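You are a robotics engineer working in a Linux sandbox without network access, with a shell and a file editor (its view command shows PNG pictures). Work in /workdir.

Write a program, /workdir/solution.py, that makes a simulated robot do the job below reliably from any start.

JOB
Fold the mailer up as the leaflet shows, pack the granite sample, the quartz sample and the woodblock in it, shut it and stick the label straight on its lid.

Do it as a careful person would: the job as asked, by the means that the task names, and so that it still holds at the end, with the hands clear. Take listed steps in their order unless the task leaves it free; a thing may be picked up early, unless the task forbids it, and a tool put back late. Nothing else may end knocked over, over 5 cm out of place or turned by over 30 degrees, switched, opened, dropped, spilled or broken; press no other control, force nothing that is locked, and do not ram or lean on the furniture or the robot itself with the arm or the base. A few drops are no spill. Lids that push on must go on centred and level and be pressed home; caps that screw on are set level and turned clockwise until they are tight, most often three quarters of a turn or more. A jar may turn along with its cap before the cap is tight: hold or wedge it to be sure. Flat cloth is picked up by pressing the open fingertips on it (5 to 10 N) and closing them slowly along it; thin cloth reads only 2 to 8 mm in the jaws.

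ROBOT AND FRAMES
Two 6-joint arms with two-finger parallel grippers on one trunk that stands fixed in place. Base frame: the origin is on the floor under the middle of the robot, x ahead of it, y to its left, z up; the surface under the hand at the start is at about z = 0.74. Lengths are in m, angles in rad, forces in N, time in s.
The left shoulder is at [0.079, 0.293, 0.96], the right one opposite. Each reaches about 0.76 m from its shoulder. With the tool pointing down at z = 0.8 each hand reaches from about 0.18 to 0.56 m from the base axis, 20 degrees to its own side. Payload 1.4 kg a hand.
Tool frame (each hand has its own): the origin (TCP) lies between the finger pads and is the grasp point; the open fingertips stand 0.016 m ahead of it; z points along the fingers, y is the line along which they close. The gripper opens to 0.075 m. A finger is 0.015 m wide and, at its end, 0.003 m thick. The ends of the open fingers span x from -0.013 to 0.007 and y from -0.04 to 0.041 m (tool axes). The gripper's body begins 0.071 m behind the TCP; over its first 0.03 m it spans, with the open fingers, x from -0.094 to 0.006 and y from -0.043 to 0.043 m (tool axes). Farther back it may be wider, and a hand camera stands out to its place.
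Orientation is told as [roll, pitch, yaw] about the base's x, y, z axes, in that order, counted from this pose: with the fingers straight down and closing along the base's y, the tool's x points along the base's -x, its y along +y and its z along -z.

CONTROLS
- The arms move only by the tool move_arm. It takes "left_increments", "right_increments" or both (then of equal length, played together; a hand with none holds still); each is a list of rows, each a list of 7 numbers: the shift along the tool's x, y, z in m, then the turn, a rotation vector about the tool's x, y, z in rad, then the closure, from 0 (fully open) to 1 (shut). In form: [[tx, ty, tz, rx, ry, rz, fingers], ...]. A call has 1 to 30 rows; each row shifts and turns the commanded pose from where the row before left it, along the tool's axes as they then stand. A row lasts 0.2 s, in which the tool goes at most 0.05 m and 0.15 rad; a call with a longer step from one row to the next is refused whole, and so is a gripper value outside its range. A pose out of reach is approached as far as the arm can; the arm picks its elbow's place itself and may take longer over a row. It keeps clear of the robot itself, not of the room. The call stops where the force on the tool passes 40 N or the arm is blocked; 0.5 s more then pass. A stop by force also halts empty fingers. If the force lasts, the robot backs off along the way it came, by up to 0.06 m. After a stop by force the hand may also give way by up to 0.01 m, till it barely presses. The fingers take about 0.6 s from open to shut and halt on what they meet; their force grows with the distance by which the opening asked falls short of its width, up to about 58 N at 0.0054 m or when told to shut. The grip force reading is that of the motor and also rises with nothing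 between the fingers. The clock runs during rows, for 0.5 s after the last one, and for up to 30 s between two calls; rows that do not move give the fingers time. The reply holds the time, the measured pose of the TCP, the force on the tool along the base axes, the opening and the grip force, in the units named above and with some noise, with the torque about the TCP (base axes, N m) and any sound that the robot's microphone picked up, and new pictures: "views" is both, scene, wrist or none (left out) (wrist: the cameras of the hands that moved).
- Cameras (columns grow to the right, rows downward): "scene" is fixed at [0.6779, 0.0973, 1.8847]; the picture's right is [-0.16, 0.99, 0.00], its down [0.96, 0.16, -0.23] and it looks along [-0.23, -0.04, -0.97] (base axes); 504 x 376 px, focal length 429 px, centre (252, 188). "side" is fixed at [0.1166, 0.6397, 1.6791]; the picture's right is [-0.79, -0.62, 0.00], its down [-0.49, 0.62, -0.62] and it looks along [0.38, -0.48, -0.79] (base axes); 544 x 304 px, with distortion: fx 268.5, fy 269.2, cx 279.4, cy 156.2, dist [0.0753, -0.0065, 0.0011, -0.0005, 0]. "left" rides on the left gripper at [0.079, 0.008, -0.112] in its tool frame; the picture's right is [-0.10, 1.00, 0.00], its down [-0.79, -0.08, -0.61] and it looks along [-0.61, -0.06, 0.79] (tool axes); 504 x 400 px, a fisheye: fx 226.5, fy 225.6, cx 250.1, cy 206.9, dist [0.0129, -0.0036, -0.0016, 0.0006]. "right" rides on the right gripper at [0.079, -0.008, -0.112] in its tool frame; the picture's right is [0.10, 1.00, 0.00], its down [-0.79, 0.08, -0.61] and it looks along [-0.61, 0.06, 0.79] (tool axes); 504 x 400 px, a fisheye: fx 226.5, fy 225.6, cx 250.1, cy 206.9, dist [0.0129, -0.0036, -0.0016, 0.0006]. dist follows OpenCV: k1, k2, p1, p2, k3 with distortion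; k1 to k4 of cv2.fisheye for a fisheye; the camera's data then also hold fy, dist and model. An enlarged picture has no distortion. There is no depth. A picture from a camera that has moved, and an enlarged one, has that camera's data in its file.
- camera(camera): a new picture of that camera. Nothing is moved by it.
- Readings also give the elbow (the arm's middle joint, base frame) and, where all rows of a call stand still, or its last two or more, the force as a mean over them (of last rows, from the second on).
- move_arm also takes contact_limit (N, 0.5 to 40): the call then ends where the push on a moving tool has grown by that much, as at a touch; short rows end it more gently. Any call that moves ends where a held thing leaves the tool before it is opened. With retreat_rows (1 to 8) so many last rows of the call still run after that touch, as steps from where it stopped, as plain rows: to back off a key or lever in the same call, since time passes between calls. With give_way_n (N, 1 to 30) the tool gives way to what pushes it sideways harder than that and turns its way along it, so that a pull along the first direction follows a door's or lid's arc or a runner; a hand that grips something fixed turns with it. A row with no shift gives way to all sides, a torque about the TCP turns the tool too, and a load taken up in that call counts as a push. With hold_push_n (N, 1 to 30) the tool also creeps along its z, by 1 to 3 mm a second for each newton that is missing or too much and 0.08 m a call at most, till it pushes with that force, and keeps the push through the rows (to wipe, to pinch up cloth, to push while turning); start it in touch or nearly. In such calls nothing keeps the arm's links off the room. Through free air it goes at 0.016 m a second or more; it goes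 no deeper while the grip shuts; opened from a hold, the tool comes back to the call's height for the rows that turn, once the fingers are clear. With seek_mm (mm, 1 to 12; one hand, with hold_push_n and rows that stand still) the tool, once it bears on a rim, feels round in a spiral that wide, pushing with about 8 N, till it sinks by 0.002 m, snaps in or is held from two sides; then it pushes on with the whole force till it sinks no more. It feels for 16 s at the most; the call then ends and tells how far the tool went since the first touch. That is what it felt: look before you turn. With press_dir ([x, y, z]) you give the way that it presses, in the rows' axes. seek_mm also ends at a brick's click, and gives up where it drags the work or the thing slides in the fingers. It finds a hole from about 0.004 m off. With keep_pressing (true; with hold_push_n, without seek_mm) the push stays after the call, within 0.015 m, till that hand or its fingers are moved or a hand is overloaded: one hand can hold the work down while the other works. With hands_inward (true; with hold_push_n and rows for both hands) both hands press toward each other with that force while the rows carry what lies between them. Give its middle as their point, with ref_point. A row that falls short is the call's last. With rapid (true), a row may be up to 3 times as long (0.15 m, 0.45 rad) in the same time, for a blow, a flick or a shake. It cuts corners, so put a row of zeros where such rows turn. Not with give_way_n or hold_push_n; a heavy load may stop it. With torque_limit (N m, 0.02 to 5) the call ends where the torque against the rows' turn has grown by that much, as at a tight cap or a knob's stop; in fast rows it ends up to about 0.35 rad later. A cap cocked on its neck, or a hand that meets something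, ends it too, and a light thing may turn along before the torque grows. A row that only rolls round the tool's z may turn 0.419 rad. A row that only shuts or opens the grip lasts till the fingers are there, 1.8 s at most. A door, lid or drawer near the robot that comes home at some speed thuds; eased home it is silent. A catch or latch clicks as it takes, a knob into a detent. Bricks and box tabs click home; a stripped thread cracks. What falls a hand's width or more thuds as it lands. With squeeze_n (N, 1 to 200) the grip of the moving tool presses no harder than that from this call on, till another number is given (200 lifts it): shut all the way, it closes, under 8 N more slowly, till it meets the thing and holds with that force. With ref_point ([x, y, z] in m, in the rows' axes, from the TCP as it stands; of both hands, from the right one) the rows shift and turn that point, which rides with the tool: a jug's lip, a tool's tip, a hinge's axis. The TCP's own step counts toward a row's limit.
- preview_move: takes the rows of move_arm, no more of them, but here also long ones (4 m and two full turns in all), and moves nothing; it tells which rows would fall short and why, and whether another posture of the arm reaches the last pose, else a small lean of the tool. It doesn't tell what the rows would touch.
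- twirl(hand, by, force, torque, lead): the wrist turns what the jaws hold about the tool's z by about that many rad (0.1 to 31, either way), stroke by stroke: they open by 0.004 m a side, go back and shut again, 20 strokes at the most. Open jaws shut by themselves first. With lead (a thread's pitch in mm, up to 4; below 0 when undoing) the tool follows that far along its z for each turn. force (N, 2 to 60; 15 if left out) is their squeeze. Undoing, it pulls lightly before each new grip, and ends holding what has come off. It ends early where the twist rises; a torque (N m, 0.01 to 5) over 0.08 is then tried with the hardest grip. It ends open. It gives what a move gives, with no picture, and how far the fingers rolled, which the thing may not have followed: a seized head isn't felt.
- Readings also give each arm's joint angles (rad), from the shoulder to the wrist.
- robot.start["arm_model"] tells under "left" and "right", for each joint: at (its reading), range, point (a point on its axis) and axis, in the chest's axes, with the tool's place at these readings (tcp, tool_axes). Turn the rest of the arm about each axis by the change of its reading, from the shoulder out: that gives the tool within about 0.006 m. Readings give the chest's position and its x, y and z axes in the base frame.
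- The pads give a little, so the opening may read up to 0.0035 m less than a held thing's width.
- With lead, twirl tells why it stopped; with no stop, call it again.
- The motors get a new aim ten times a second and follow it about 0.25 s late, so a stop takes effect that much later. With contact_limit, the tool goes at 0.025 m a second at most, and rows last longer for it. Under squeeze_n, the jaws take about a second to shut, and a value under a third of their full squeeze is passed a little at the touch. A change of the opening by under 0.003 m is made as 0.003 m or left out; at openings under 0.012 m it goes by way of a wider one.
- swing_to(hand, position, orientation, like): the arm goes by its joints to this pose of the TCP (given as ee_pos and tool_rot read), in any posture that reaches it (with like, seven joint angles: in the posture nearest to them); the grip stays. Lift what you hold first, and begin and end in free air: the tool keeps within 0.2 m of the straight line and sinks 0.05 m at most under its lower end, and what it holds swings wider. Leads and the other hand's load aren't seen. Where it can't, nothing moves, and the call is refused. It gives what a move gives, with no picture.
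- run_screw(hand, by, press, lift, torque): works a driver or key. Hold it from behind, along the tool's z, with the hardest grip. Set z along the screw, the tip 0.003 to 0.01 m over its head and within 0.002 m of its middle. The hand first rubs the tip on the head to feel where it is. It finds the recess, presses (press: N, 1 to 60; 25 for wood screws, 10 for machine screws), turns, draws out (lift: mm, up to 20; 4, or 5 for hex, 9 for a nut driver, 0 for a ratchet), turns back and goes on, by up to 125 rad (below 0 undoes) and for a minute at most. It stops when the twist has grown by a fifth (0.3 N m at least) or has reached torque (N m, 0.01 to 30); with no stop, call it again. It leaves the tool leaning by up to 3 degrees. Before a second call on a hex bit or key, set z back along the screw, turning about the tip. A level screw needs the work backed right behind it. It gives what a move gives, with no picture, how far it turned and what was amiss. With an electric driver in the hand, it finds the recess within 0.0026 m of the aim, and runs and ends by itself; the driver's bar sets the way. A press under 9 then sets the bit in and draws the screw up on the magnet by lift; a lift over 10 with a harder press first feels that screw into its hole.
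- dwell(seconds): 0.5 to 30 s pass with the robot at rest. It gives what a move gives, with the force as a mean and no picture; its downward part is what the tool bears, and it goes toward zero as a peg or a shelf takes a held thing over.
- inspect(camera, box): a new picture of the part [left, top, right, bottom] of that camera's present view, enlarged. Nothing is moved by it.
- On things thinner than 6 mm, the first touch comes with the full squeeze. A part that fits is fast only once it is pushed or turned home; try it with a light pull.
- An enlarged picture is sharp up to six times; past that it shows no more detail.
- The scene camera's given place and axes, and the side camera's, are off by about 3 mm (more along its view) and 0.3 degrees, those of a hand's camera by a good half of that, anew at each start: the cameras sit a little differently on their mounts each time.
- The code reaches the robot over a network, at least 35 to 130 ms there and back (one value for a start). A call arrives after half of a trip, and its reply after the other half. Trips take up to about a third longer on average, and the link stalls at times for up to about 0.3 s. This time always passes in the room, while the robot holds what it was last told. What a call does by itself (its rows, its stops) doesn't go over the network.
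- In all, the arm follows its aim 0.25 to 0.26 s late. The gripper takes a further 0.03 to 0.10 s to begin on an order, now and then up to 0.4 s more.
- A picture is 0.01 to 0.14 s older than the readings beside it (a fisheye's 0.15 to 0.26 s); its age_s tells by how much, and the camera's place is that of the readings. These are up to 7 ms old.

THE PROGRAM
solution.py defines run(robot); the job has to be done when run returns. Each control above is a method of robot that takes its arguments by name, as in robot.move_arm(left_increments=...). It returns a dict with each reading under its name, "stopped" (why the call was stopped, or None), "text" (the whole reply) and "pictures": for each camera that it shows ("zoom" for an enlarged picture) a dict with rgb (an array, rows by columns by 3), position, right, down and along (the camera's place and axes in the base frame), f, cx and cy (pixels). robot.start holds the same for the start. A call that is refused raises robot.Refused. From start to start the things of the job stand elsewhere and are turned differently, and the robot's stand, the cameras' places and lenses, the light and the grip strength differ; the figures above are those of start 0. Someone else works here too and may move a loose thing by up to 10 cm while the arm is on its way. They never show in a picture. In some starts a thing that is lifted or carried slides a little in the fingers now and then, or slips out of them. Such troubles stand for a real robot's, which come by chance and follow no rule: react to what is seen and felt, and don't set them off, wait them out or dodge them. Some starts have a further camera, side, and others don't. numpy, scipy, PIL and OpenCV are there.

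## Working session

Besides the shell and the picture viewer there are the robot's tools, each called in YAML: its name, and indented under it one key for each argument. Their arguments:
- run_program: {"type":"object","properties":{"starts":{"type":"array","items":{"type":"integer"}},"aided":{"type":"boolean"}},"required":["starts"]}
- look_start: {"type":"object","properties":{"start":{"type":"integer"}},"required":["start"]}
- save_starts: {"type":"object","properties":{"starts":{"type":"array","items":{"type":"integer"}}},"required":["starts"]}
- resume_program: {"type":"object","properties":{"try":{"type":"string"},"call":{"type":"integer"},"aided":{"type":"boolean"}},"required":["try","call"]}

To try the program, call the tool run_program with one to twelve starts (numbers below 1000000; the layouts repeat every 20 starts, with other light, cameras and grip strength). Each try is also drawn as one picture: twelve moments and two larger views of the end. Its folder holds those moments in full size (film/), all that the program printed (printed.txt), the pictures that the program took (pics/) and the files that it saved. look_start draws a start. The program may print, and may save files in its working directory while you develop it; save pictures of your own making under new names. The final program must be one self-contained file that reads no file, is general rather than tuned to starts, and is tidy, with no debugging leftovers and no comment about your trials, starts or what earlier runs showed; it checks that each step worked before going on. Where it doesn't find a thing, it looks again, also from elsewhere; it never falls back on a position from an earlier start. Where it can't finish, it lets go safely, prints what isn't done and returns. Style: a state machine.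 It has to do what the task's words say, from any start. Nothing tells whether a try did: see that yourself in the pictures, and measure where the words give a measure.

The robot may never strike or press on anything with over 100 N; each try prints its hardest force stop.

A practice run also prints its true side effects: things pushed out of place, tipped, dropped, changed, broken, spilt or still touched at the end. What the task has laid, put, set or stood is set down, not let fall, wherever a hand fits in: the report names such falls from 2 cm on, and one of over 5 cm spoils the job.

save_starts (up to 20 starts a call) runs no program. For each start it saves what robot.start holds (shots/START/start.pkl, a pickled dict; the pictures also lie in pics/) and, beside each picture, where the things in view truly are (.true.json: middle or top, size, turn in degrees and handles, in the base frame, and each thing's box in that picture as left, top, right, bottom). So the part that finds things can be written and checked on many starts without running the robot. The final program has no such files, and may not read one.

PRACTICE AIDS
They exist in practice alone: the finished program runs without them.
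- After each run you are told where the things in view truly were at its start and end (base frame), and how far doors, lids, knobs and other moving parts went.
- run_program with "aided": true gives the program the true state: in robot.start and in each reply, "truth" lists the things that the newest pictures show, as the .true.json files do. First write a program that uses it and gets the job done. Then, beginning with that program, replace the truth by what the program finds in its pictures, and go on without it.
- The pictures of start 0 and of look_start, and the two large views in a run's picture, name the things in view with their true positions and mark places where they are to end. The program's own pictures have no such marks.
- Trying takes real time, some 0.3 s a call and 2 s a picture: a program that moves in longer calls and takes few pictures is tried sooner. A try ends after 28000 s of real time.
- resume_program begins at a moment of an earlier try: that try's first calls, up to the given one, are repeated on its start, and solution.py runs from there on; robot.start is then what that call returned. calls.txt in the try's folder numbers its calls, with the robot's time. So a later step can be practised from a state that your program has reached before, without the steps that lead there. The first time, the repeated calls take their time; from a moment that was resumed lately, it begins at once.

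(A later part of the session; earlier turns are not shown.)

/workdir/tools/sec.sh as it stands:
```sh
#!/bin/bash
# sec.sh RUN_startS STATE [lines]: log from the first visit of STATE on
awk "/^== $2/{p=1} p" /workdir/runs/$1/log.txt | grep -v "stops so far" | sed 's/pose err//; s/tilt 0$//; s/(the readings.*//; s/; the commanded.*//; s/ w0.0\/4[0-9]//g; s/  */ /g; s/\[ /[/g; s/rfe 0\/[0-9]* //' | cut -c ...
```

```bash
cd /workdir; for s in 80 87 89 81 83; do echo "---- $s"; tools/sec.sh 062_start$s tuck 40 200 | awk '/== take_label/{exit} {print}'; done
```

```text
---- 80
== tuck #475 t844
gripped #477 t850 r [46 59 211] d[-1 -1 -4] F[0 0 0] w1.9/58 l [-64 -59 48] d[-2 -2 -2] F[0 0 -11] w2.6/58 | fron=90 lid=2 tuck=-2 lfe=90 lbe=90 lo=90 lt=81 li=98 lw=96 rw=98 | [1.9 4.7 0.9] 0.3 
cranked #480 t856 r [46 80 173] d[1 0 10] F[-2 5 -3] w2.2/58 l [-64 -59 48] d[-1 1 -2] F[-1 -1 -9] w2.6/58 | fron=90 lid=-13 tuck=98 lfe=90 lbe=90 lo=90 lt=81 li=98 rt=80 rw=98 | [2.7 1.7 0.9] -0.7 
tuck bent #484 t871 r [91 19 222] d[-1 -2 -2] F[0 0 0] w30.0/0 l [-64 -59 48] d[-2 1 -2] F[1 0 -13] w2.6/58 | fron=90 back=89 tuck=57 lfe=90 lbe=90 lo=90 lt=81 li=98 lw=96 rw=98 | [3.6 0.6 0.9] -1.7 
== shut #486 t873
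 look #488 right n=242 lid -4/-1 tuck 60/57 lt 90/81 li 90/98 rt 90/80 [0.8 6.4 0.8] 0.8 
over #490 t879 r [40 28 232] d[-1 -1 -1] F[-1 2 1] w68.1/0 | lid=-1 tuck=57 lfe=90 lbe=90 lo=90 lt=81 li=98 lw=96 rt=80 rw=98 | [0.8 6.4 0.8] 0.8 
pushed 110 #494 t883 r [40 20 166] d[-2 -3 4] F[-1 2 -3] w62.2/1 | back=91 lid=4 tuck=109 lfe=90 lo=90 lt=81 li=98 lw=96 rt=80 rw=98 | [0.7 5.4 0.8] 0.8 
pushed 3 1.6 #497 t885 r [40 9 165] d[-1 -5 -2] F[-1 -1 -2] w46.2/2 | lid=6 tuck=111 lfe=90 lo=90 lt=81 lw=96 rbe=90 rt=80 ri=99 rw=98 | [0.7 5.4 0.8] 0.8 
pushed 17 1.8 #499 t886 r [40 -11 152] d[-1 1 3] F[-1 0 -4] w45.9/1 | lid=14 tuck=111 lfe=90 lt=81 lw=96 rbe=90 ro=90 rt=80 ri=99 rw=98 | [0.7 5.4 0.8] 0.8 
pushed 26 2.4 #501 t888 r [40 -23 140] d[-2 4 6] F[0 -1 -3] w45.9/2 | lid=20 tuck=113 lt=81 lw=96 rfe=90 rbe=90 ro=90 rt=80 ri=99 rw=98 | [0.7 5.4 0.8] 0.8 
pushed 35 3.1 #503 t889 r [40 -34 127] d[-2 4 8] F[0 -1 -4] w46.2/2 | lid=28 tuck=114 lt=81 lw=96 rfe=90 rbe=90 ro=90 rt=80 ri=99 rw=97 | [0.7 5.4 0.8] 0.8 
pushed 44 4.3 #506 t891 r [40 -40 111] d[-2 -5 1] F[1 1 -4] w46.2/3 | fron=90 lid=45 tuck=111 lw=96 rfe=90 rbe=90 ro=90 rt=80 ri=99 rw=97 | [0.7 5.4 0.8] 0.8 
pushed 52 3.9 #508 t892 r [40 -43 98] d[0 -10 -3] F[0 2 -4] w46.2/2 | fron=90 lid=58 tuck=107 lw=96 rfe=90 rbe=90 ro=90 rt=80 ri=99 rw=97 | [0.7 5.4 0.8] 0.8 
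pushed 59 3.0 #510 t894 r [40 -46 88] d[0 -9 -3] F[0 2 -4] w46.2/2 | fron=90 lid=63 tuck=107 lt=81 rfe=90 rbe=90 ro=90 rt=80 ri=99 rw=97 | [0.7 5.4 0.8] -0.2 
pushed 65 2.6 #513 t895 r [40 -48 80] d[0 -1 0] F[0 2 -3] w46.2/2 | fron=90 back=91 lid=67 tuck=105 rfe=90 rbe=90 ro=90 rt=80 ri=99 rw=97 | [0.1 -0.6 0.8] -1.2 
 TEXT #514 stopped in row 4 (right hand): the held thing left the tool
pushed 70 2.6 #517 t900 r [40 -51 73] d[-1 5 2] F[1 1 -2] w45.9/1 | fron=90 back=91 lid=71 tuck=103 rfe=90 rbe=90 ro=90 rt=80 ri=99 rw=97 | [0.6 -5.7 0.8] -1.2 
opened #521 t902 r [40 -32 83] d[3 0 -4] F[1 -1 -2] w48.8/1 | fron=90 lid=84 tuck=95 lt=81 rfe=90 rbe=90 ro=90 rt=80 ri=99 rw=97 | [-2.7 1.7 0.8] 1.8 
pressed #524 t905 r [40 -36 68] d[1 2 1] F[-1 1 -12] w48.8/0 | fron=89 lid=91 tuck=88 lt=81 rfe=90 rbe=90 ro=90 rt=80 ri=99 rw=97 | [-2.7 1.7 0.8] 1.8 
 look #527 right n=221 lid 93/? lt 90/81 li 90/98 rt 90/80 ri 90/99 [-2.7 5.4 1.1] 0.0 
shut #528 t908 r [131 -50 130] d[3 -2 -3] F[1 -1 0] w48.8/0 | lfe=90 lo=90 lt=81 li=98 rfe=90 rbe=90 ro=90 rt=80 ri=99 rw=97 | [-2.7 5.4 1.1] 0.0 
---- 87
== tuck #432 t795
gripped #434 t802 r [46 59 211] d[0 1 -3] F[-1 0 -1] w2.2/58 l [-64 -59 48] d[-2 -1 -2] F[1 0 -10] w2.4/58 | fron=90 lid=2 tuck=-2 lfe=90 lbe=90 lo=90 lt=81 li=98 lw=96 rw=95 | [3. -0.7 1. ] -1.4 
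 TEXT #436 the left forearm leant on something, up to 4 N
cranked #437 t807 r [46 80 173] d[4 3 8] F[-3 4 -3] w2.2/58 l [-64 -59 48] d[-2 1 -2] F[0 -1 -10] w2.4/58 | fron=90 lid=-14 tuck=99 lfe=90 lbe=90 lo=90 lt=81 li=98 rt=84 rw=95 | [3. -1.7 1. ] -1.4 
tuck bent #441 t821 r [91 19 222] d[1 0 -1] F[0 0 0] w29.7/0 l [-64 -59 48] d[-2 0 -2] F[1 2 -12] w2.4/58 | fron=90 back=89 tuck=58 lfe=90 lbe=90 lo=90 lt=81 li=98 lw=96 rw=95 | [3. -1.7 1. ] -1.4 
== shut #443 t822
 look #445 right n=216 lid -3/-3 tuck 60/58 lt 90/81 li 90/98 rt 90/84 [-0.9 3.6 1.4] 0.8 
over #447 t829 r [40 25 231] d[-1 -1 1] F[0 1 0] w67.8/0 | lid=-3 tuck=58 lfe=90 lbe=90 lo=90 lt=81 li=98 lw=96 rt=84 rw=95 | [-0.9 3.6 1.4] 0.8 
pushed 116 #451 t833 r [40 17 165] d[-1 -2 1] F[0 1 -2] w61.8/1 | back=90 lid=-1 tuck=111 lfe=90 lo=90 lt=81 li=98 lw=96 rt=84 rw=95 | [-0.9 3.6 1.4] 0.8 
pushed 5 1.6 #454 t837 r [40 7 164] d[0 -2 -2] F[0 0 -2] w46.7/2 | lid=5 tuck=111 lfe=90 lo=90 lt=81 lw=96 rbe=90 rt=84 ri=96 rw=95 | [-0.9 3.6 1.4] 0.8 
pushed 17 2.0 #456 t838 r [40 -11 152] d[0 3 3] F[0 -1 -3] w46.7/1 | lid=12 tuck=112 lfe=90 lt=81 lw=96 rbe=90 ro=90 rt=84 ri=96 rw=95 | [-0.9 3.6 1.4] 0.8 
pushed 26 2.7 #458 t840 r [40 -23 140] d[-1 4 6] F[0 0 -4] w46.7/1 | lid=19 tuck=112 lt=81 lw=96 rfe=90 rbe=90 ro=90 rt=84 ri=96 rw=95 | [-0.9 3.6 1.4] 0.8 
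pushed 35 3.5 #460 t842 r [40 -34 127] d[-2 0 3] F[0 0 -4] w44.3/2 | fron=90 lid=32 tuck=113 lt=81 lw=96 rfe=90 ro=90 rt=84 ri=96 rw=95 | [-0.9 3.6 1.4] 0.8 
pushed 44 4.1 #463 t844 r [40 -40 111] d[-1 -6 1] F[-1 1 -5] w44.3/3 | fron=90 lid=46 tuck=110 lw=96 rfe=90 rbe=90 ro=90 rt=84 ri=96 rw=95 | [-0.9 3.6 1.4] 0.8 
pushed 52 3.7 #465 t845 r [40 -43 98] d[0 -9 -2] F[-1 2 -3] w44.3/3 | fron=90 lid=56 tuck=108 lw=96 rfe=90 rbe=90 ro=90 rt=84 ri=96 rw=95 | [-0.9 3.6 1.4] 0.8 
pushed 59 2.9 #467 t847 r [40 -46 88] d[0 -5 -1] F[0 2 -2] w44.3/2 | fron=90 lid=61 tuck=108 lt=81 rfe=90 rbe=90 ro=90 rt=84 ri=96 rw=95 | [-0. -0.5 1.4] -0.2 
pushed 65 2.6 #470 t849 r [40 -48 80] d[-1 2 2] F[0 1 -3] w44.3/3 | fron=90 back=91 lid=65 tuck=105 rfe=90 rbe=90 ro=90 rt=84 ri=96 rw=95 | [0.8 -6.5 1.4] -0.2 
pushed 70 2.8 #472 t851 r [40 -51 73] d[1 4 1] F[-1 1 -2] w45.4/1 | fron=90 back=91 lid=70 tuck=103 rfe=90 rbe=90 ro=90 rt=84 ri=96 rw=95 | [0.8 -7.5 1.4] -0.2 
opened #475 t853 r [40 -32 83] d[1 4 -1] F[0 -2 -1] w48.3/0 | fron=90 lid=80 tuck=98 lt=81 rfe=90 rbe=90 ro=90 rt=84 ri=96 rw=95 | [-1.9 2.6 1.4] 3.8 
pressed #478 t855 r [40 -36 68] d[1 4 0] F[-1 0 -10] w48.3/1 | fron=89 back=91 lid=91 tuck=88 rfe=90 rbe=90 ro=90 rt=84 ri=96 rw=95 | [-1.9 2.6 1.4] 3.8 
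 look #481 right n=166 lid 92/? lt 90/81 li 90/98 rt 90/84 ri 90/96 [-1.5 2.7 0.8] 0.2 
shut #482 t859 r [132 -42 131] d[2 -4 0] F[0 0 0] w48.3/0 | lfe=90 lo=90 lt=81 li=98 rfe=90 rbe=90 ro=90 rt=84 ri=96 rw=95 | [-1.5 2.7 0.8] 0.2 
---- 89
== tuck #466 t833
gripped #468 t839 r [46 59 211] d[1 -1 -4] F[0 0 0] w2.0/55 l [-64 -59 48] d[-1 1 -2] F[0 0 -11] w2.5/55 | fron=90 lid=2 tuck=-2 lfe=90 lbe=90 lo=90 lt=81 li=98 lw=98 rw=93 | [3.9 2.1 0.5] 0.1 
cranked #471 t845 r [46 80 173] d[2 1 10] F[-3 6 -5] w2.0/55 l [-64 -59 48] d[-1 1 -3] F[0 0 -8] w2.5/54 | fron=90 lid=-13 tuck=98 lfe=90 lbe=90 lo=90 lt=81 li=98 rt=81 rw=93 | [4.7 0.1 0.5] -0.9 
tuck bent #475 t860 r [91 19 222] d[2 -1 1] F[1 0 1] w30.0/0 l [-64 -59 48] d[-1 1 -2] F[1 1 -12] w2.5/55 | fron=90 back=89 tuck=55 lfe=90 lbe=90 lo=90 lt=81 li=98 lw=98 rw=93 | [4.6 -0.9 0.5] -0.9 
== shut #477 t861
 look #479 right n=224 lid -4/-1 tuck 60/55 lt 90/81 li 90/98 lw 95/98 rt 90/81 [-0. 4.8 1.1] -0.8 
over #481 t867 r [40 28 232] d[-1 -2 2] F[0 0 0] w67.5/0 | lid=-1 tuck=55 lfe=90 lbe=90 lo=90 lt=81 li=98 lw=98 rt=81 rw=93 | [-0. 4.8 1.1] -0.8 
pushed 108 #485 t872 r [40 21 166] d[0 -2 6] F[-1 2 -4] w61.7/1 | back=91 lid=4 tuck=108 lfe=90 lo=90 lt=81 li=98 lw=98 rt=81 rw=93 | [-0. 4.8 1.1] -0.8 
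pushed 4 1.6 #488 t875 r [40 9 165] d[-1 -7 0] F[0 -1 -1] w46.2/1 | lid=7 tuck=106 lfe=90 lo=90 lt=81 li=98 lw=98 rt=81 ri=99 rw=93 | [-0. 4.8 1.1] -0.8 
pushed 17 1.6 #490 t877 r [40 -11 152] d[-2 2 5] F[1 -1 -3] w46.0/0 | lid=13 tuck=110 lfe=90 lt=81 lw=98 rbe=90 ro=90 rt=81 ri=99 rw=93 | [-0. 4.8 1.1] -0.8 
pushed 26 2.2 #492 t878 r [40 -23 140] d[-1 5 7] F[0 0 -4] w46.0/0 | lid=18 tuck=112 lfe=90 lt=81 lw=98 rbe=90 ro=90 rt=81 ri=99 rw=93 | [-0. 4.8 1.1] -0.8 
pushed 35 3.1 #494 t880 r [40 -34 127] d[-1 5 7] F[-1 0 -4] w46.5/3 | lid=27 tuck=114 lt=81 lw=98 rfe=90 rbe=90 ro=90 rt=81 ri=99 rw=93 | [-0. 4.8 1.1] -0.8 
pushed 44 4.2 #497 t881 r [40 -40 111] d[-1 -7 1] F[0 1 -4] w46.5/3 | fron=90 lid=45 tuck=108 lw=98 rfe=90 rbe=90 ro=90 rt=81 ri=99 rw=93 | [-0. 4.8 1.1] -0.8 
pushed 52 3.7 #499 t882 r [40 -43 98] d[0 -9 -1] F[-1 2 -5] w46.5/2 | fron=90 lid=55 tuck=107 lw=98 rfe=90 rbe=90 ro=90 rt=81 ri=99 rw=93 | [-0. 4.8 1.1] -0.8 
pushed 59 2.9 #501 t884 r [40 -46 88] d[0 -7 1] F[-1 2 -4] w46.2/2 | fron=90 lid=60 tuck=107 lt=81 rfe=90 rbe=90 ro=90 rt=81 ri=99 rw=93 | [0.9 3.7 1.1] -0.8 
pushed 65 2.6 #504 t885 r [40 -48 80] d[-1 0 2] F[-1 3 -4] w46.5/2 | fron=90 lid=64 tuck=105 lt=81 rfe=90 rbe=90 ro=90 rt=81 ri=99 rw=93 | [1.1 -3.4 1.1] -1.8 
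pushed 70 2.7 #506 t887 r [40 -51 73] d[-1 3 5] F[-1 3 -4] w46.2/1 | fron=90 back=91 lid=67 tuck=104 rfe=90 rbe=90 ro=90 rt=81 ri=99 rw=93 | [2. -4.5 1.1] -1.8 
 TEXT #508 stopped in row 3 (right hand): the held thing left the tool
opened #511 t891 r [40 -32 83] d[4 -5 -6] F[1 -1 -2] w49.3/1 | fron=89 lid=84 tuck=95 lt=81 rfe=90 rbe=90 ro=90 rt=81 ri=99 rw=93 | [-3. 5.1 1.1] 2.2 
pressed #515 t894 r [40 -36 68] d[5 -2 0] F[-1 1 -13] w49.0/0 | fron=89 lid=91 tuck=88 lt=81 rfe=90 rbe=90 ro=90 rt=81 ri=99 rw=93 | [-3. 5.1 1.1] 2.2 
 look #518 right n=205 lid 92/? lt 90/81 li 90/98 rt 90/81 ri 90/99 [-0.5 3.1 0.7] 0.2 
shut #519 t898 r [129 -44 130] d[3 -5 -3] F[1 -1 0] w49.3/0 | lfe=90 lo=90 lt=81 li=98 rfe=90 rbe=90 ro=90 rt=81 ri=99 rw=93 | [-0.5 3.1 0.7] 0.2 
---- 81
== tuck #442 t800
gripped #444 t806 r [46 59 211] d[1 0 -4] F[0 0 0] w2.1/53 l [-64 -59 48] d[-1 -1 -2] F[0 0 -12] w2.7/53 | fron=90 lfe=90 lbe=90 lo=90 lt=80 li=99 lw=96 rw=98 | [3.9 0.6 0.2] 0.8 
cranked #447 t811 r [46 80 173] d[2 2 5] F[-1 4 -2] w2.1/53 l [-64 -59 48] d[0 0 -2] F[-1 -1 -10] w2.7/53 | fron=90 lid=-15 tuck=99 lfe=90 lbe=90 lo=90 lt=80 li=99 rt=81 rw=98 | [5. -1.3 0.2] -0.2 
tuck bent #451 t826 r [91 19 222] d[0 1 1] F[1 -1 0] w30.0/0 l [-64 -59 48] d[-1 0 -2] F[1 0 -13] w2.7/54 | fron=90 back=89 tuck=58 lfe=90 lbe=90 lo=90 lt=80 li=99 lw=96 rw=98 | [5. -1.3 0.2] -0.2 
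== shut #453 t827
 look #455 right n=186 lid -3/-4 tuck 60/58 lt 90/80 li 90/99 rt 90/81 [2. 1.4 0.3] -0.4 
over #457 t833 r [40 25 231] d[0 1 0] F[0 0 0] w68.1/0 | lid=-4 tuck=58 lfe=90 lbe=90 lo=90 lt=80 li=99 lw=96 rt=81 rw=98 | [2. 1.4 0.3] -0.4 
pushed 55 #461 t837 r [40 15 165] d[5 6 -12] F[-1 1 0] w62.1/1 | back=89 lid=-4 tuck=58 lfe=90 lt=80 lw=96 rbe=90 rt=81 ri=98 rw=98 | [2. 1.4 0.3] -0.4 
pushed 5 1.6 #464 t840 r [40 7 164] d[9 3 -12] F[0 -1 -1] w46.5/2 | lid=-3 tuck=53 lfe=90 lt=80 lw=96 rbe=90 ro=90 rt=81 ri=98 rw=98 | [1.6 7.3 0.3] 2.6 
pushed 17 2.7 #466 t842 r [40 -11 152] d[8 8 -5] F[0 -2 -2] w46.5/2 | lid=4 tuck=53 lfe=90 lt=80 lw=96 rbe=90 ro=90 rt=81 ri=98 rw=98 | [2.5 8.4 0.3] 2.6 
 TEXT #467 stopped in row 4 (right hand): the held thing left the tool
pushed 26 3.9 #470 t846 r [40 -23 140] d[9 -3 -6] F[-2 -1 -3] w46.5/3 | back=91 lid=8 tuck=51 lt=80 lw=96 rbe=90 ro=90 rt=81 ri=98 rw=97 | [3.4 22.5 0.3] 7.6 
 TEXT #472 stopped in row 4 (right hand): the held thing left the tool
pushed 35 4.0 #475 t850 r [40 -34 127] d[9 -6 -8] F[-1 -2 -3] w46.2/2 | back=91 lid=11 tuck=52 lt=80 lw=96 rbe=90 ro=90 rt=81 ri=98 rw=89 | [5.6 32.7 0.3] 10.6 
pushed 44 3.8 #479 t852 r [40 -40 111] d[6 -2 -1] F[-1 -2 -4] w46.5/3 | back=91 lid=16 tuck=56 lw=96 rfe=90 rbe=90 ro=90 rt=81 ri=98 rw=82 | [5.6 32.7 0.3] 10.6 
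pushed 52 3.7 #481 t854 r [40 -43 98] d[1 1 8] F[-3 2 -10] w47.7/9 | back=91 lid=19 tuck=60 lw=96 rfe=90 rbe=90 ro=90 rt=81 ri=98 rw=80 | [6.7 31.8 0.3] 10.6 
pushed 59 4.2 #483 t855 r [40 -46 88] d[-2 3 14] F[-3 2 -11] w48.0/11 | back=91 lid=23 tuck=62 lw=96 rfe=90 rbe=90 ro=90 rt=83 ri=96 rw=80 | [6.7 31.8 0.3] 10.6 
pushed 65 5.2 #486 t857 r [40 -48 80] d[-6 6 21] F[-6 3 -14] w48.0/12 | back=91 lid=25 tuck=63 lw=96 rfe=90 rbe=90 ro=90 rt=88 ri=92 rw=80 | [8.9 30. 0.3] 10.6 
pushed 70 6.1 #488 t858 r [40 -51 73] d[-10 8 27] F[-5 5 -15] w48.0/11 | back=91 lid=26 tuck=63 lw=96 rfe=90 rbe=90 ro=90 rt=91 ri=89 rw=81 | [12. 28.2 0.3] 10.6 
TROUBLE the tuck flap has come down on the front wall
failed #491 t862 r [40 -31 240] d[0 -4 -2] F[0 1 0] w72.0/0 | fron=90 lid=8 tuck=49 lfe=90 lbe=90 lo=90 lt=80 li=99 lw=96 rw=81 | [13. 28.3 0.3] 10.6 
 look #498 None n=327 tuck 94/49 lt 90/80 li 90/99 [0.2 0.5 0.2] 0.5 
== shut #498 t871
 look #500 right n=137 lid 9/8 tuck 60/49 rw 95/81 [-2.7 0.7 0.3] -0.3 
over #502 t880 r [40 -4 221] d[1 -3 0] F[-1 1 0] w67.2/0 | back=90 lid=8 tuck=49 lw=96 rfe=90 rbe=90 ro=90 rt=90 ri=89 rw=81 | [-2.7 0.7 0.3] -0.3 
pushed 55 #506 t884 r [40 0 154] d[6 7 -9] F[-1 1 0] w61.2/0 | back=90 lid=5 tuck=50 lw=96 rfe=90 rbe=90 ro=90 rt=90 ri=89 rw=81 | [-2.7 0.7 0.3] -0.3 
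pushed 17 1.6 #509 t888 r [40 -12 151] d[9 5 -11] F[1 -2 -1] w45.9/2 | back=90 lid=9 tuck=45 lw=96 rfe=90 rbe=90 ro=90 rt=90 ri=89 rw=81 | [-1.7 8.2 0.3] 2.7 
pushed 26 2.7 #511 t890 r [40 -23 140] d[8 7 -6] F[0 -1 -2] w45.9/1 | fron=90 back=91 lid=13 tuck=45 rfe=90 rbe=90 ro=90 rt=90 ri=89 rw=81 | [-1.9 9.2 0.3] 3.7 
pushed 35 3.7 #513 t891 r [40 -34 127] d[7 11 0] F[-1 -2 -4] w45.9/2 | fron=90 back=91 lid=19 tuck=45 rfe=90 rbe=90 ro=90 rt=90 ri=89 rw=81 | [-1.9 9.2 0.3] 3.7 
pushed 44 5.1 #516 t893 r [40 -40 111] d[5 15 5] F[0 -4 -5] w45.9/3 | fron=90 back=91 lid=25 tuck=45 rfe=90 rbe=90 ro=90 rt=90 ri=89 rw=81 | [-1.9 9.2 0.3] 3.7 
pushed 52 6.0 #518 t894 r [40 -43 98] d[2 20 11] F[-2 -2 -10] w47.1/8 | fron=90 back=91 lid=26 tuck=57 rfe=90 rbe=90 ro=90 rt=90 ri=89 rw=82 | [-0. 9.7 0.3] 3.7 
pushed 59 6.1 #520 t896 r [40 -46 88] d[0 17 14] F[-2 2 -10] w47.4/9 | fron=90 back=91 lid=31 tuck=58 rfe=90 rbe=90 ro=90 rt=90 ri=89 rw=85 | [0.9 9.9 0.3] 3.7 
pushed 65 6.1 #523 t897 r [40 -48 80] d[-2 19 20] F[-5 3 -13] w47.4/11 | fron=90 back=91 lid=33 tuck=59 rfe=90 rbe=90 ro=90 rt=90 ri=89 rw=86 | [2.2 9.2 0.3] 3.7 
pushed 70 6.1 #525 t898 r [40 -51 73] d[-4 24 25] F[-4 3 -14] w48.0/13 | fron=90 back=91 lid=34 tuck=60 rfe=90 rbe=90 ro=90 rt=90 ri=89 rw=86 | [4.4 8.8 0.3] 3.7 
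TROUBLE the tuck flap has come down on the front wall
failed #528 t902 r [40 -31 240] d[1 0 2] F[0 1 1] w72.0/0 | back=91 lid=12 tuck=53 lw=96 rfe=90 rbe=90 ro=90 rt=90 ri=89 rw=87 | [5.8 11.3 0.3] 5.7 
 look #534 None n=327 tuck 22/53 lt 90/80 li 90/99 [0.9 7.6 0.4] 0.2 
== shut #534 t910
 look #536 right n=184 lid 14/12 tuck 53/53 rw 95/87 [-3.5 0.9 0.6] -0.1 
over #538 t918 r [40 -13 220] d[0 -4 0] F[-1 1 0] w68.1/0 | back=91 lid=12 tuck=53 lw=96 rfe=90 rbe=90 ro=90 rt=90 ri=89 rw=87 | [-3.5 0.9 0.6] -0.1 
---- 83
== tuck #417 t771
gripped #419 t778 r [46 59 211] d[0 3 -5] F[0 0 0] w2.1/56 l [-64 -59 48] d[-1 -1 -3] F[-1 0 -7] w2.6/56 | fron=90 lid=-2 lfe=90 lbe=90 lo=90 lt=79 li=100 lw=90 rw=93 | [1.7 3. 0.3] 0.4 
cranked #422 t784 r [46 80 173] d[0 2 11] F[-1 5 -4] w2.1/56 l [-64 -59 48] d[-1 3 -4] F[-1 -1 -5] w2.6/56 | fron=89 lid=-12 tuck=97 lfe=90 lbe=90 lo=90 lt=79 li=100 rt=81 rw=93 | [3.3 -4.1 0.3] -0.6 
tuck bent #426 t799 r [91 19 222] d[3 1 -1] F[1 -2 0] w30.1/0 l [-64 -59 48] d[-1 4 -3] F[0 -1 -7] w2.6/56 | fron=89 back=89 tuck=56 lfe=90 lbe=90 lo=90 lt=79 li=100 lw=90 rw=93 | [3.3 -4.1 0.3] -0.6 
== shut #428 t800
 look #430 right n=229 lid -3/-3 tuck 60/56 lt 90/79 li 90/100 lw 95/90 rt 90/81 [-1. 1.4 1.1] 0.7 
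over #432 t807 r [40 26 231] d[0 2 0] F[0 1 0] w68.0/0 | lid=-3 tuck=56 lfe=90 lbe=90 lo=90 lt=79 li=100 lw=90 rt=81 rw=93 | [-1. 1.4 1.1] 0.7 
pushed 114 #436 t811 r [40 15 165] d[-2 2 4] F[0 1 -4] w62.2/1 | back=91 lid=4 tuck=110 lfe=90 lo=90 lt=79 li=100 lw=90 rt=81 rw=93 | [-1. 1.4 1.1] 0.7 
pushed 4 1.6 #439 t815 r [40 8 165] d[-1 -3 -2] F[0 0 -2] w46.6/2 | back=90 lid=6 tuck=111 lfe=90 lt=79 lw=90 rbe=90 rt=81 ri=99 rw=93 | [-1. 1.4 1.1] 0.7 
pushed 17 2.0 #441 t817 r [40 -11 152] d[-2 2 2] F[0 -1 -3] w46.6/1 | lid=14 tuck=111 lfe=90 lt=79 lw=90 rbe=90 ro=90 rt=81 ri=99 rw=93 | [-1. 1.4 1.1] 0.7 
pushed 26 2.6 #443 t818 r [40 -23 140] d[-3 4 5] F[-1 0 -5] w46.4/1 | lid=20 tuck=112 lt=79 lw=90 rfe=90 rbe=90 ro=90 rt=81 ri=99 rw=93 | [-1. 1.4 1.1] 0.7 
pushed 35 3.4 #445 t820 r [40 -34 127] d[-3 3 6] F[1 0 -4] w46.1/2 | fron=89 lid=30 tuck=113 lt=79 lw=90 rfe=90 ro=90 rt=81 ri=99 rw=93 | [-1. 1.4 1.1] 0.7 
pushed 44 4.3 #448 t822 r [40 -40 111] d[-3 -3 2] F[1 0 -4] w46.2/3 | fron=89 lid=45 tuck=110 lw=90 rfe=90 rbe=90 ro=90 rt=81 ri=99 rw=93 | [-1. 1.4 1.1] 0.7 
pushed 52 4.1 #450 t823 r [40 -43 98] d[-1 -9 -3] F[0 1 -4] w46.2/2 | fron=89 lid=58 tuck=104 lw=90 rfe=90 rbe=90 ro=90 rt=81 ri=99 rw=93 | [-1. 1.4 1.1] 0.7 
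 TEXT #451 stopped in row 4 (right hand): the held thing left the tool
pushed 59 3.3 #454 t828 r [40 -46 88] d[-2 -2 1] F[0 1 -4] w46.2/3 | fron=90 lid=60 tuck=102 lw=90 rfe=90 rbe=90 ro=90 rt=81 ri=99 rw=93 | [-0.5 -5.6 1.1] -0.3 
pushed 65 3.3 #458 t830 r [40 -48 80] d[-4 7 9] F[-3 3 -8] w46.1/2 | fron=90 lid=60 tuck=103 lw=90 rfe=90 rbe=90 ro=90 rt=81 ri=99 rw=93 | [1. -10.8 1.1] -0.3 
pushed 70 4.3 #460 t831 r [40 -51 73] d[-8 10 15] F[-2 5 -9] w46.2/3 | fron=91 back=91 lid=61 tuck=104 rfe=90 rbe=90 ro=90 rt=81 ri=99 rw=93 | [2.8 -13.9 1.1] 0.7 
TROUBLE the tuck flap has come down on the front wall
failed #463 t835 r [40 -31 240] d[1 1 -1] F[0 1 2] w71.5/0 | lid=29 tuck=61 lfe=90 lbe=90 lo=90 lt=78 li=101 lw=90 rt=80 rw=93 | [2.7 -14.9 1.1] -0.3 
 look #470 None n=355 lt 90/78 li 90/101 lw 95/90 [0.1 1. 1.4] -0.3 
== shut #470 t844
 look #472 right n=281 lid 31/29 tuck 60/61 rt 90/80 ri 90/99 [-2.5 3.7 2.3] -0.3 
over #474 t853 r [40 -47 187] d[-1 2 2] F[0 0 0] w67.5/0 | fron=91 lid=29 tuck=61 lw=90 rfe=90 rbe=90 ro=90 rt=80 ri=99 rw=93 | [-2.5 3.7 2.3] -0.3 
pushed 114 #478 t857 r [40 -32 125] d[4 6 0] F[-1 3 -1] w61.9/1 | fron=91 back=90 lid=44 tuck=88 rfe=90 rbe=90 ro=90 rt=80 ri=99 rw=93 | [-0. -15.6 2.3] -8.3 
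pushed 39 1.6 #481 t861 r [40 -37 119] d[5 5 -4] F[1 -1 0] w45.9/1 | fron=91 back=91 lid=52 tuck=78 rfe=90 rbe=90 ro=90 rt=80 ri=99 rw=93 | [0.5 -20.7 2.3] -10.3 
pushed 44 2.1 #483 t863 r [40 -40 111] d[6 3 -5] F[1 0 -1] w46.1/1 | fron=91 back=91 lid=57 tuck=75 rfe=90 rbe=90 ro=90 rt=80 ri=99 rw=93 | [0.5 -20.7 2.3] -10.3 
pushed 52 2.8 #485 t864 r [40 -43 98] d[7 2 -5] F[0 0 -2] w45.9/1 | fron=91 back=91 lid=64 tuck=72 rfe=90 rbe=90 ro=90 rt=80 ri=99 rw=93 | [0.5 -20.7 2.3] -10.3 
pushed 59 3.0 #487 t866 r [40 -46 88] d[7 2 -5] F[1 0 -1] w45.9/0 | fron=91 back=91 lid=68 tuck=72 rfe=90 rbe=90 ro=90 rt=80 ri=99 rw=93 | [0.5 -20.7 2.3] -10.3 
pushed 65 3.2 #490 t867 r [40 -48 80] d[8 4 -4] F[-1 0 -2] w45.9/0 | fron=91 back=91 lid=72 tuck=69 rfe=90 rbe=90 ro=90 rt=80 ri=99 rw=93 | [0.5 -20.7 2.3] -10.3 
pushed 70 3.5 #492 t869 r [40 -51 73] d[8 3 -5] F[0 0 -2] w45.9/0 | fron=91 back=91 lid=77 tuck=66 rfe=90 rbe=90 ro=90 rt=80 ri=99 rw=93 | [0.5 -20.7 2.3] -10.3 
opened #495 t871 r [40 -32 83] d[8 -17 -14] F[0 0 -1] w49.0/0 | fron=91 lid=75 tuck=66 lfe=90 rfe=90 rbe=90 ro=90 rt=80 ri=99 rw=93 | [0.7 -18.7 2.3] -9.3 
pressed #498 t873 r [40 -36 68] d[26 -32 -36] F[0 1 -1] w48.8/0 | fron=91 lid=65 tuck=75 lfe=90 rfe=90 rbe=90 ro=90 rt=80 ri=99 rw=93 | [0.6 -19.7 2.3] -9.3 
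 look #501 right n=137 lid 91/37 tuck 88/66 rt 90/80 ri 90/99 [-1. 3. 2.3] -1.6 
shut #502 t877 r [120 -105 130] d[2 -3 0] F[0 -1 0] w49.0/0 | fron=91 back=90 lid=37 tuck=66 rfe=90 rbe=90 ro=90 rt=80 ri=99 rw=93 | [-1. 3. 2.3] -1.6 
```

```bash
cd /workdir; cat tools/see.py; ls runs/062_start81/pics | awk -F_ '$1>=455 && $1<=465' | grep png; ls runs/062_start83/pics | awk -F_ '$1>=430 && $1<=462' | grep png
```

```text
"""see.py cols scale RUN:n,n,.. [RUN:n..] -> view/a.png (pictures by call number)"""
exec(open('/workdir/tools/common.py').read())
cols,scale=int(sys.argv[1]),float(sys.argv[2]);ims=[]
for a in sys.argv[3:]:
    run,ns=a.split(':');tr=trace(run)
    for n in ns.split(','):
        over=n.endswith('o');r=tr[int(n.rstrip('o'))]
        im=overlay(placed(r),Mailer(*r['mailer']),1,allrim=True) if over else Image.open(r['file']).convert('RGB')
        if r['cams'][0] in SIDE: im=im.rotate(180)
        im=im.resize((int(im.width*scale),int(im.height*scale)),Image.BICUBIC);ImageDraw.Draw(im).text((3,3),'%s #%s %s'%(run,n,r['opts'].get('camera')),fill=(255,255,0));ims.append(im)
W,H=max(i.width for i in ims),max(i.height for i in ims)
M=Image.new('RGB',(W*min(cols,len(ims)),H*-(-len(ims)//cols)))
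for k,im in enumerate(ims): M.paste(im,(k%cols*W,k//cols*H))
M.save('/workdir/view/a.png')
457_left.png
459_left.png
460_zoom.png
462_left.png
465_left.png
431_left.png
432_zoom.png
434_left.png
437_left.png
441_left.png
442_zoom.png
446_left.png
450_right.png
452_right.png
453_zoom.png
455_right.png
459_right.png
462_right.png
```

```bash
cd /workdir; python3 tools/see.py 4 0.8 062_start81:457,458,461,462 062_start83:432,433,436,437 062_start83:454,455,460,461
```

```text
(no output)
```

View /workdir/view/a.png

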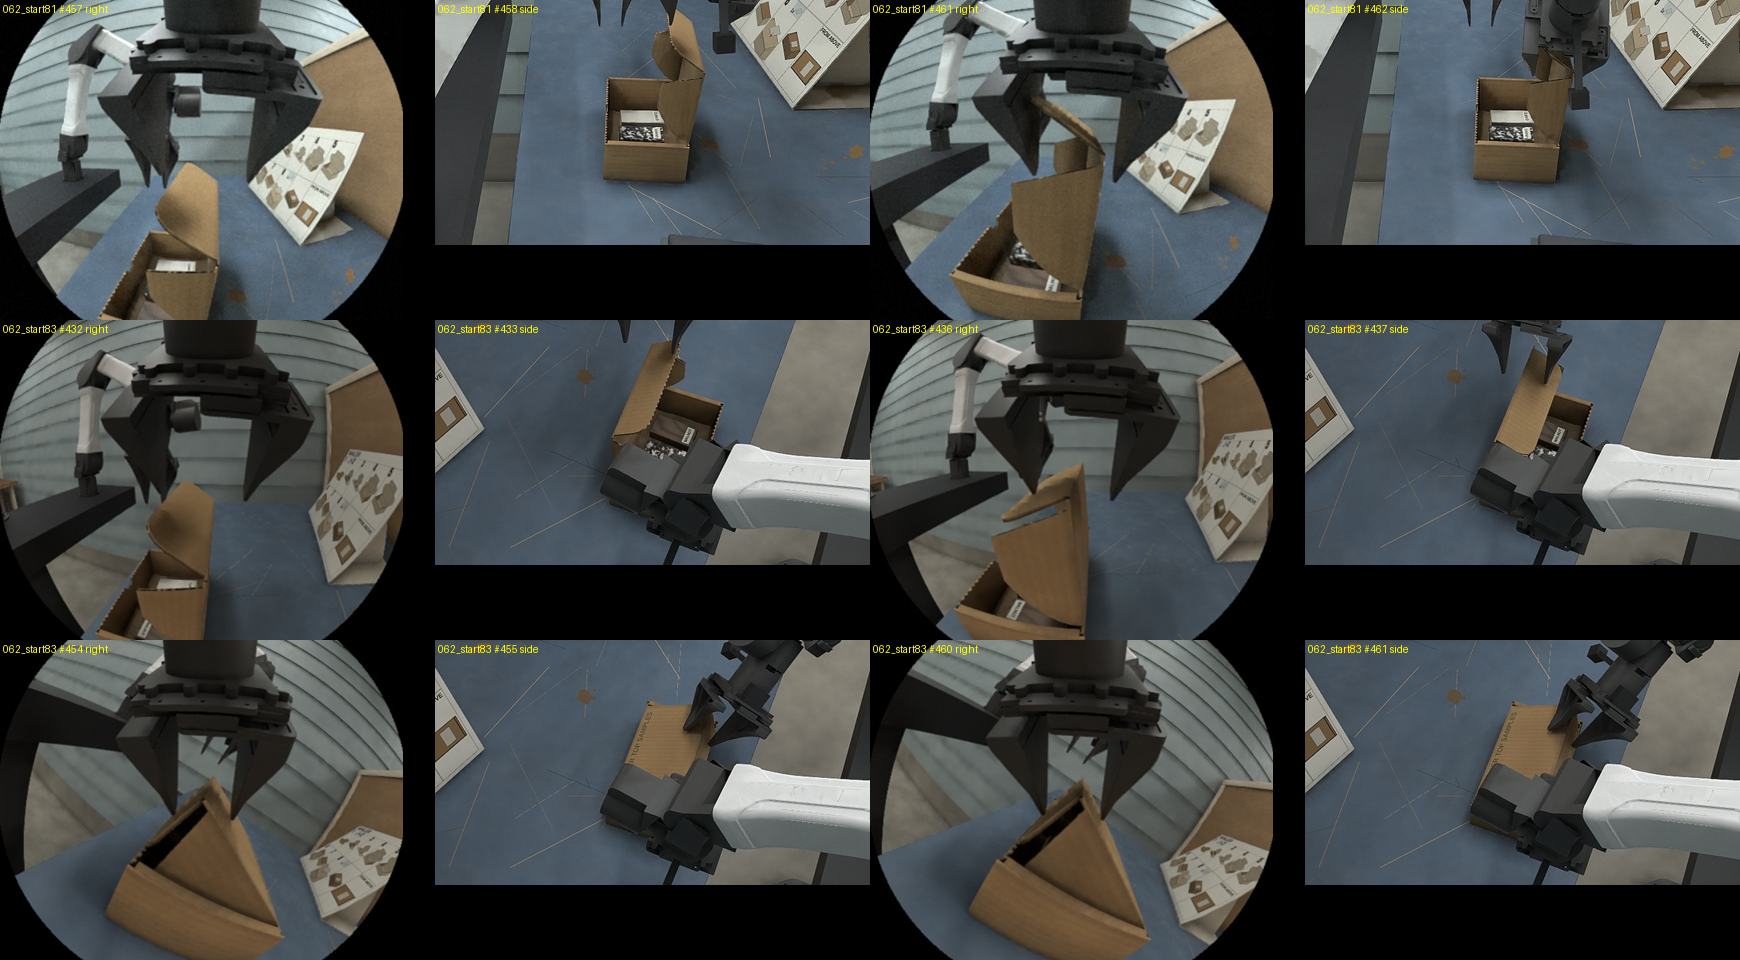

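```bash
cd /workdir; tools/sec.sh 062_start92 start_front 44 190; echo; tools/sec.sh 062_start90 start_front 14 250
```

```text
== start_front #66 t112
 look #69 right n=328 [-0.5 0.4 0.6] 0.3 
hold l [10 -5 5] d[1 -3 -3] F[-1 1 -17] w0.0/37
pried #72 t126 r [144 -80 32] d[4 1 0] F[-4 0 -1] w40.3/2 l [10 -5 5] d[1 -2 -3] F[0 0 -18] w0.0/38 | rfe=34 | [-0.5 0.4 1.6] 0.3 
 look #74 right n=300 rfe 12/12 [-0.5 0.7 2. ] 0.2 
 look #76 right n=368 rfe 11/12 [-0.9 0.7 2.4] 0.5 
zipped #79 t140 r [100 -118 5] d[15 0 0] F[-6 6 0] w70.3/2 l [10 -5 4] d[2 -4 -3] F[1 -3 -18] w0.0/37 | rfe=13 | [-0.9 0.7 2.4] 0.5 
lifted #81 t143 r [115 -103 38] d[-25 32 19] F[0 0 0] w69.9/0 l [10 -5 4] d[2 -4 -3] F[0 -3 -18] w0.0/38 | rfe=12 | [0.1 0.7 2.4] -0.5 
 look #83 right n=354 fron 1/0 rfe 11/12 [-1.1 0.3 0.5] -0.3 
TROUBLE the front panel is folded by 1 degrees only
failed #84 t147 r [80 -134 41] d[1 -1 0] F[0 0 0] w73.0/0 | rfe=12 | [-1.1 0.3 0.5] -0.3 
 look #90 None n=579 [-0.6 0.4 -0. ] -0.4 
== start_front #90 t158
 look #93 right n=321 [-1.8 -0.9 0.5] -0.3 
hold l [10 -5 5] d[2 -2 -2] F[-2 0 -19] w0.0/39
 look #96 right n=366 rfe 11/12 [-0.4 0.9 2.2] -0.3 
zipped #99 t181 r [100 -118 5] d[15 0 1] F[-6 6 0] w70.7/2 l [10 -7 4] d[2 -5 -3] F[1 -3 -18] w0.0/38 | rfe=13 | [-0.4 0.9 2.2] -0.3 
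lifted #101 t184 r [115 -103 38] d[-26 34 21] F[0 1 0] w69.9/0 l [10 -7 4] d[2 -5 -3] F[0 -3 -18] w0.0/38 | rfe=13 | [-0.4 0.9 2.2] -0.3 
 look #103 right n=355 fron 0/0 rfe 12/13 [-1.1 -0.5 0.4] -0.2 
TROUBLE the front panel is folded by 0 degrees only
failed #104 t188 r [79 -133 41] d[1 -1 1] F[-1 0 0] w74.5/0 | rfe=13 | [-1.1 -0.5 0.4] -0.2 
 look #110 None n=583 [-0.6 -0.3 -0.1] -0.2 
== start_front #110 t199
 look #113 right n=321 [-1.4 -0.8 0.3] -0.2 
hold l [10 -5 5] d[1 -1 -2] F[-1 -1 -19] w0.0/39
 look #116 right n=369 rfe 11/13 [-0.7 0.5 2.1] -0.2 
zipped #119 t221 r [100 -118 4] d[16 -1 0] F[-6 6 0] w69.2/2 l [9 -6 4] d[2 -5 -3] F[0 -3 -19] w0.0/38 | rfe=11 | [-0.7 0.5 2.1] -0.2 
lifted #121 t224 r [116 -103 38] d[-25 32 19] F[0 0 1] w68.4/0 l [9 -6 4] d[1 -4 -3] F[1 -4 -18] | rfe=13 | [0.3 0.5 2.1] -0.2 
 look #123 right n=356 fron 1/0 rfe 12/13 [-0.9 -0.2 1.8] 0.2 
TROUBLE the front panel is folded by 1 degrees only
failed #124 t228 r [79 -134 40] d[1 0 0] F[-1 0 0] w73.0/0 | rfe=13 | [-0.9 -0.2 1.8] 0.2 
 look #130 None n=581 [-0.3 -0.2 1. ] 0.1 
== start_front #130 t239
 look #133 right n=319 [-0.6 -0.2 1.7] -0.0 
hold l [10 -5 5] d[2 -2 -3] F[-1 -1 -18] w0.0/39
 look #136 right n=361 rfe 11/13 [-0.1 1.2 2.2] -0.0 
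zipped #139 t261 r [100 -118 5] d[16 -1 0] F[-6 6 -1] w70.7/3 l [9 -6 4] d[3 -5 -3] F[0 -3 -18] w0.0/39 | rfe=12 | [-0.1 1.2 2.2] -0.0 
lifted #141 t264 r [116 -103 38] d[-20 29 17] F[-1 0 0] w69.9/0 l [9 -6 4] d[2 -4 -3] F[1 -2 -19] w0.0/38 | rfe=16 | [0.9 0.2 2.2] -1.0 
 look #143 right n=356 fron 0/0 rfe 15/16 [-0.4 0.5 0.6] -0.0 
TROUBLE the front panel is folded by 0 degrees only
failed #144 t267 r [79 -136 41] d[1 0 -1] F[-1 0 0] w73.0/0 | rfe=16 | [-0.4 0.5 0.6] -0.0 
 look #150 None n=579 [0.3 0.5 0. ] -0.1 

== start_front #117 t202
== raise_front #118 t203
 look #121 right n=214 [-1.1 1.7 1.3] -0.5 
hold l [16 2 5] d[-2 -2 3] F[0 0 -24] w0.0/39
 TEXT #124 right hand out of reach, approached as far as the arm can: row 12 (row 12: the arm would meet the robot's body; short by 0.003 m and 0.122 rad)
TROUBLE a move was stopped on its way
failed #125 t216 r [84 -131 -6] d[0 0 0] F[0 0 0] w75.0/0 l [16 2 5] d[-1 -4 2] F[0 -3 -22] | | [-1.1 1.7 1.3] -0.5 
 look #132 None n=526 [0.1 0.4 0.8] -0.5 
== start_front #132 t228
== raise_front #133 t229
 look #136 right n=211 [-0.9 0.9 0.9] -0.6 
hold l [16 2 5] d[0 -2 4] F[0 0 -24]
 TEXT #139 right hand out of reach, approached as far as the arm can: row 12 (row 12: the arm would meet the robot's body; short by 0.003 m and 0.122 rad)
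TROUBLE a move was stopped on its way
```

```bash
cd /workdir; tools/sec.sh 062_start96 ears 62 200
```

```text
== ears #191 t309
 look #193 right n=412 fron 96/84 rfe -8/-2 [0.4 3.5 2.6] -0.5 
hold l [-60 25 6] d[-2 -1 -2] F[0 -1 -18]
ear folded #197 t325 r [63 -37 16] d[-2 -2 2] F[-1 0 0] l [-60 25 6] d[-2 -1 -2] F[0 0 -19] | fron=77 rfe=150 rt=1 | [0.4 3.5 2.6] -0.5 
 look #199 right n=357 fron 97/77 rfe 82/79 [-0.4 3.4 2.3] -0.5 
 look #201 right n=259 fron 97/77 [-0.1 4.8 2. ] -0.4 
pried #204 t340 r [141 85 37] d[-1 4 2] F[-3 -1 -1] w50.4/2 l [-59 24 6] d[-2 -1 -2] F[0 0 -19] | fron=77 rbe=42 rt=1 | [0.8 4.7 2. ] -0.4 
 look #206 right n=74 fron 97/77 rbe 19/17 [-2.2 17.3 2.4] 0.3 
caught #208 t348 r [130 91 31] d[-7 -4 -4] F[-2 2 1] w31.7/1 l [-56 12 6] d[-1 -1 -2] F[-1 0 -19] | fron=77 rbe=63 rt=1 | [-2.2 17.3 2.4] 0.3 
folded #210 t352 r [60 85 19] d[1 -7 -11] F[1 -1 1] w25.6/0 l [-56 12 6] d[-2 -1 -2] F[0 0 -19] | fron=77 rbe=56 | [-2.2 17.3 2.4] 0.3 
 look #212 right n=247 fron 97/77 rbe 84/42 [-0.1 3.3 2.5] -0.4 
== ears #214 t359
 look #216 left n=380 fron 99/77 rfe 82/79 rbe 84/42 [-2.6 0.8 -0.3] -0.4 
hold r [-60 25 6] d[-2 0 5] F[1 1 -21]
ear folded #220 t376 l [63 -36 15] d[0 -4 1] F[-1 0 0] r [-60 25 6] d[-1 0 5] F[0 1 -21] | fron=77 lfe=150 rfe=79 rbe=42 rt=1 | [-2.6 0.8 0.7] -0.4 
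 look #222 left n=339 fron 103/77 lfe 82/79 rfe 82/79 rbe 84/42 [-2.8 2.4 0.4] -0.2 
 look #224 left n=221 fron 103/77 rfe 82/79 rbe 84/42 [-2.3 1.5 -0.5] -0.4 
pried #227 t390 l [141 85 37] d[3 -2 -2] F[-4 0 -1] w50.6/2 r [-60 24 7] d[-1 -1 5] F[1 1 -21] | fron=77 lbe=38 rfe=79 rbe=42 rt=1 | [-2.3 1.5 -0.5] -0.4 
 look #229 left n=248 fron 103/77 lbe 13/14 rfe 82/79 rbe 84/42 [-3. 2.3 0.1] -0.4 
caught #231 t398 l [131 90 34] d[-6 -3 -2] F[-2 0 0] w31.7/1 r [-60 24 6] d[0 -1 5] F[0 1 -22] | fron=77 lbe=57 rfe=79 rbe=42 rt=1 | [-3. 2.3 0.1] -0.4 
folded #233 t401 l [60 85 19] d[1 -1 0] F[-1 1 -1] w25.8/1 r [-60 24 6] d[-1 0 5] F[0 1 -20] | fron=77 lbe=160 rfe=79 rbe=42 rt=1 | [-3. 2.3 0.1] -0.4 
 look #235 left n=242 fron 103/77 lbe 84/84 rfe 82/79 rbe 84/42 [-2.3 2.6 0.3] -0.5 
== sides #237 t408
 look #240 right n=280 fron 103/77 rfe 82/79 rbe 84/42 [0.8 1. 0.3] 0.7 
hold l [-50 8 4] d[0 0 0] F[1 -1 -18]
pried #244 t425 r [197 0 85] d[-20 2 -8] F[-1 0 -1] w69.7/1 l [-50 8 4] d[0 0 0] F[0 0 -18] | fron=77 lfe=79 lbe=83 rfe=79 rbe=42 ro=5 rt=65 ri=14 | [0.8 1. 0.3] 0.7 
 look #246 right n=195 fron 103/77 rfe 82/79 ro 1/0 rt 27/30 [1.7 1.9 1. ] 0.8 
caught #249 t434 r [173 10 75] d[0 -4 -2] F[-1 1 2] w42.8/0 l [-51 7 3] d[-1 0 0] F[1 0 -19] | fron=77 lfe=79 lbe=83 rfe=79 ro=22 rt=51 ri=6 | [1.7 1.9 1. ] 0.8 
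folded #251 t437 r [59 0 98] d[0 2 2] F[-2 1 0] w33.8/0 l [-51 7 3] d[-1 0 0] F[1 0 -19] | fron=77 lfe=79 lbe=83 rfe=88 ro=86 rt=55 ri=8 | [1.7 1.9 1. ] 0.8 
 look #253 right n=390 fron 103/77 rfe 82/79 ro 42/? rt 28/31 [-0.8 2.4 2. ] 0.3 
== sides #255 t444
 look #258 left n=212 fron 103/77 rfe 82/79 [-2.8 -0.1 -0.5] 0.2 
hold r [-50 8 4] d[-3 -4 7] F[0 0 -21]
pried #262 t458 l [197 0 85] d[-24 2 -13] F[0 1 -1] w69.7/0 r [-50 8 4] d[-4 -5 6] F[1 1 -20] | fron=77 lfe=79 lbe=83 lt=10 li=-2 rfe=79 rbe=42 ro=40 rt=30 | [-0.1 -2.4 -0.5] 0.2 
 look #264 left n=204 fron 103/77 lo 1/-0 lt 8/10 rfe 82/79 rbe 84/42 [-3.4 1.9 -0.7] 0.4 
caught #266 t467 l [183 3 93] d[-4 -6 -2] F[-1 0 1] w42.6/1 r [-53 3 4] d[-4 -5 6] F[1 1 -21] | fron=77 lfe=79 lo=32 lt=28 li=10 rfe=79 rbe=42 ro=40 rt=30 | [-3.4 1.9 -0.7] 0.4 
folded #268 t469 l [75 0 107] d[-1 1 2] F[-1 1 -1] w33.8/0 r [-53 3 4] d[-4 -5 6] F[1 1 -21] | fron=77 lfe=92 lo=90 lt=26 li=8 rfe=79 rbe=42 ro=40 rt=30 | [-3.4 1.9 -0.7] 0.4 
 look #270 left n=403 fron 103/77 lo 44/? lt 13/13 rfe 82/79 rbe 84/42 [-1. 2.2 -0. ] 0.2 
== to_last_place #272 t476
 look #274 right n=196 fron 103/77 rfe 82/79 rbe 84/42 [-4.8 6.1 1.1] -0.8 
 TEXT #276 stopped in row 19 (right hand): the arm was blocked (hand on something outside)
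slid
 look #279 right n=314 fron 103/77 lfe 82/79 lo 44/39 rfe 82/78 rbe 84/44 ro 42/38 [-1. 0.4 1.9] -0.1 
 stroke (0.404 0.165 -83) -> (0.395 0.080 -90) miss [0.2 3. ] 7.9
 look #283 right n=273 fron 103/77 lfe 82/79 lo 44/39 rfe 82/78 ro 42/38 [-1.2 1.4 2.1] -0.1 
 TEXT #286 stopped in row 3 (right hand): the arm was blocked (hand on something outside)
slid
 look #289 right n=288 fron 103/77 lfe 82/79 lo 44/39 rfe 82/78 ro 42/38 [-1.7 1.2 1.4] -0.2 
 stroke (0.395 0.083 -82) -> (0.395 0.080 -90) miss [0.9 3.9] 7.8
 look #293 right n=285 fron 103/77 lfe 82/79 lo 44/39 rfe 82/78 ro 42/38 [-1.2 1.3 1.6] -0.1 
 TEXT #295 stopped in row 11 (right hand): the arm was blocked (hand on something outside)
slid
 look #298 right n=281 fron 103/77 lfe 82/79 lo 44/39 rfe 82/78 ro 42/38 [-1.3 2.2 2.2] -0.1 
 stroke (0.396 0.084 -82) -> (0.395 0.080 -90) miss [2. 4.6] 7.9
 look #302 right n=296 fron 103/77 lfe 82/79 lo 44/39 rfe 82/78 ro 42/38 [-0.3 1.9 2.1] -0.1 
 TEXT #304 stopped in row 11 (right hand): the arm was blocked (hand on something outside)
slid
 look #307 right n=284 fron 103/77 lfe 82/79 lo 44/39 rfe 82/78 ro 42/38 [-2.1 1.2 0.9] 0.1 
 stroke (0.397 0.085 -82) -> (0.395 0.080 -90) miss [1.9 5.3] 8.1
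 look #311 right n=297 fron 103/77 lfe 82/79 lo 44/39 rfe 82/78 ro 42/38 [-0.9 1.7 0.9] -0.0 
 TEXT #313 stopped in row 11 (right hand): the arm was blocked (hand on something outside)
slid
```

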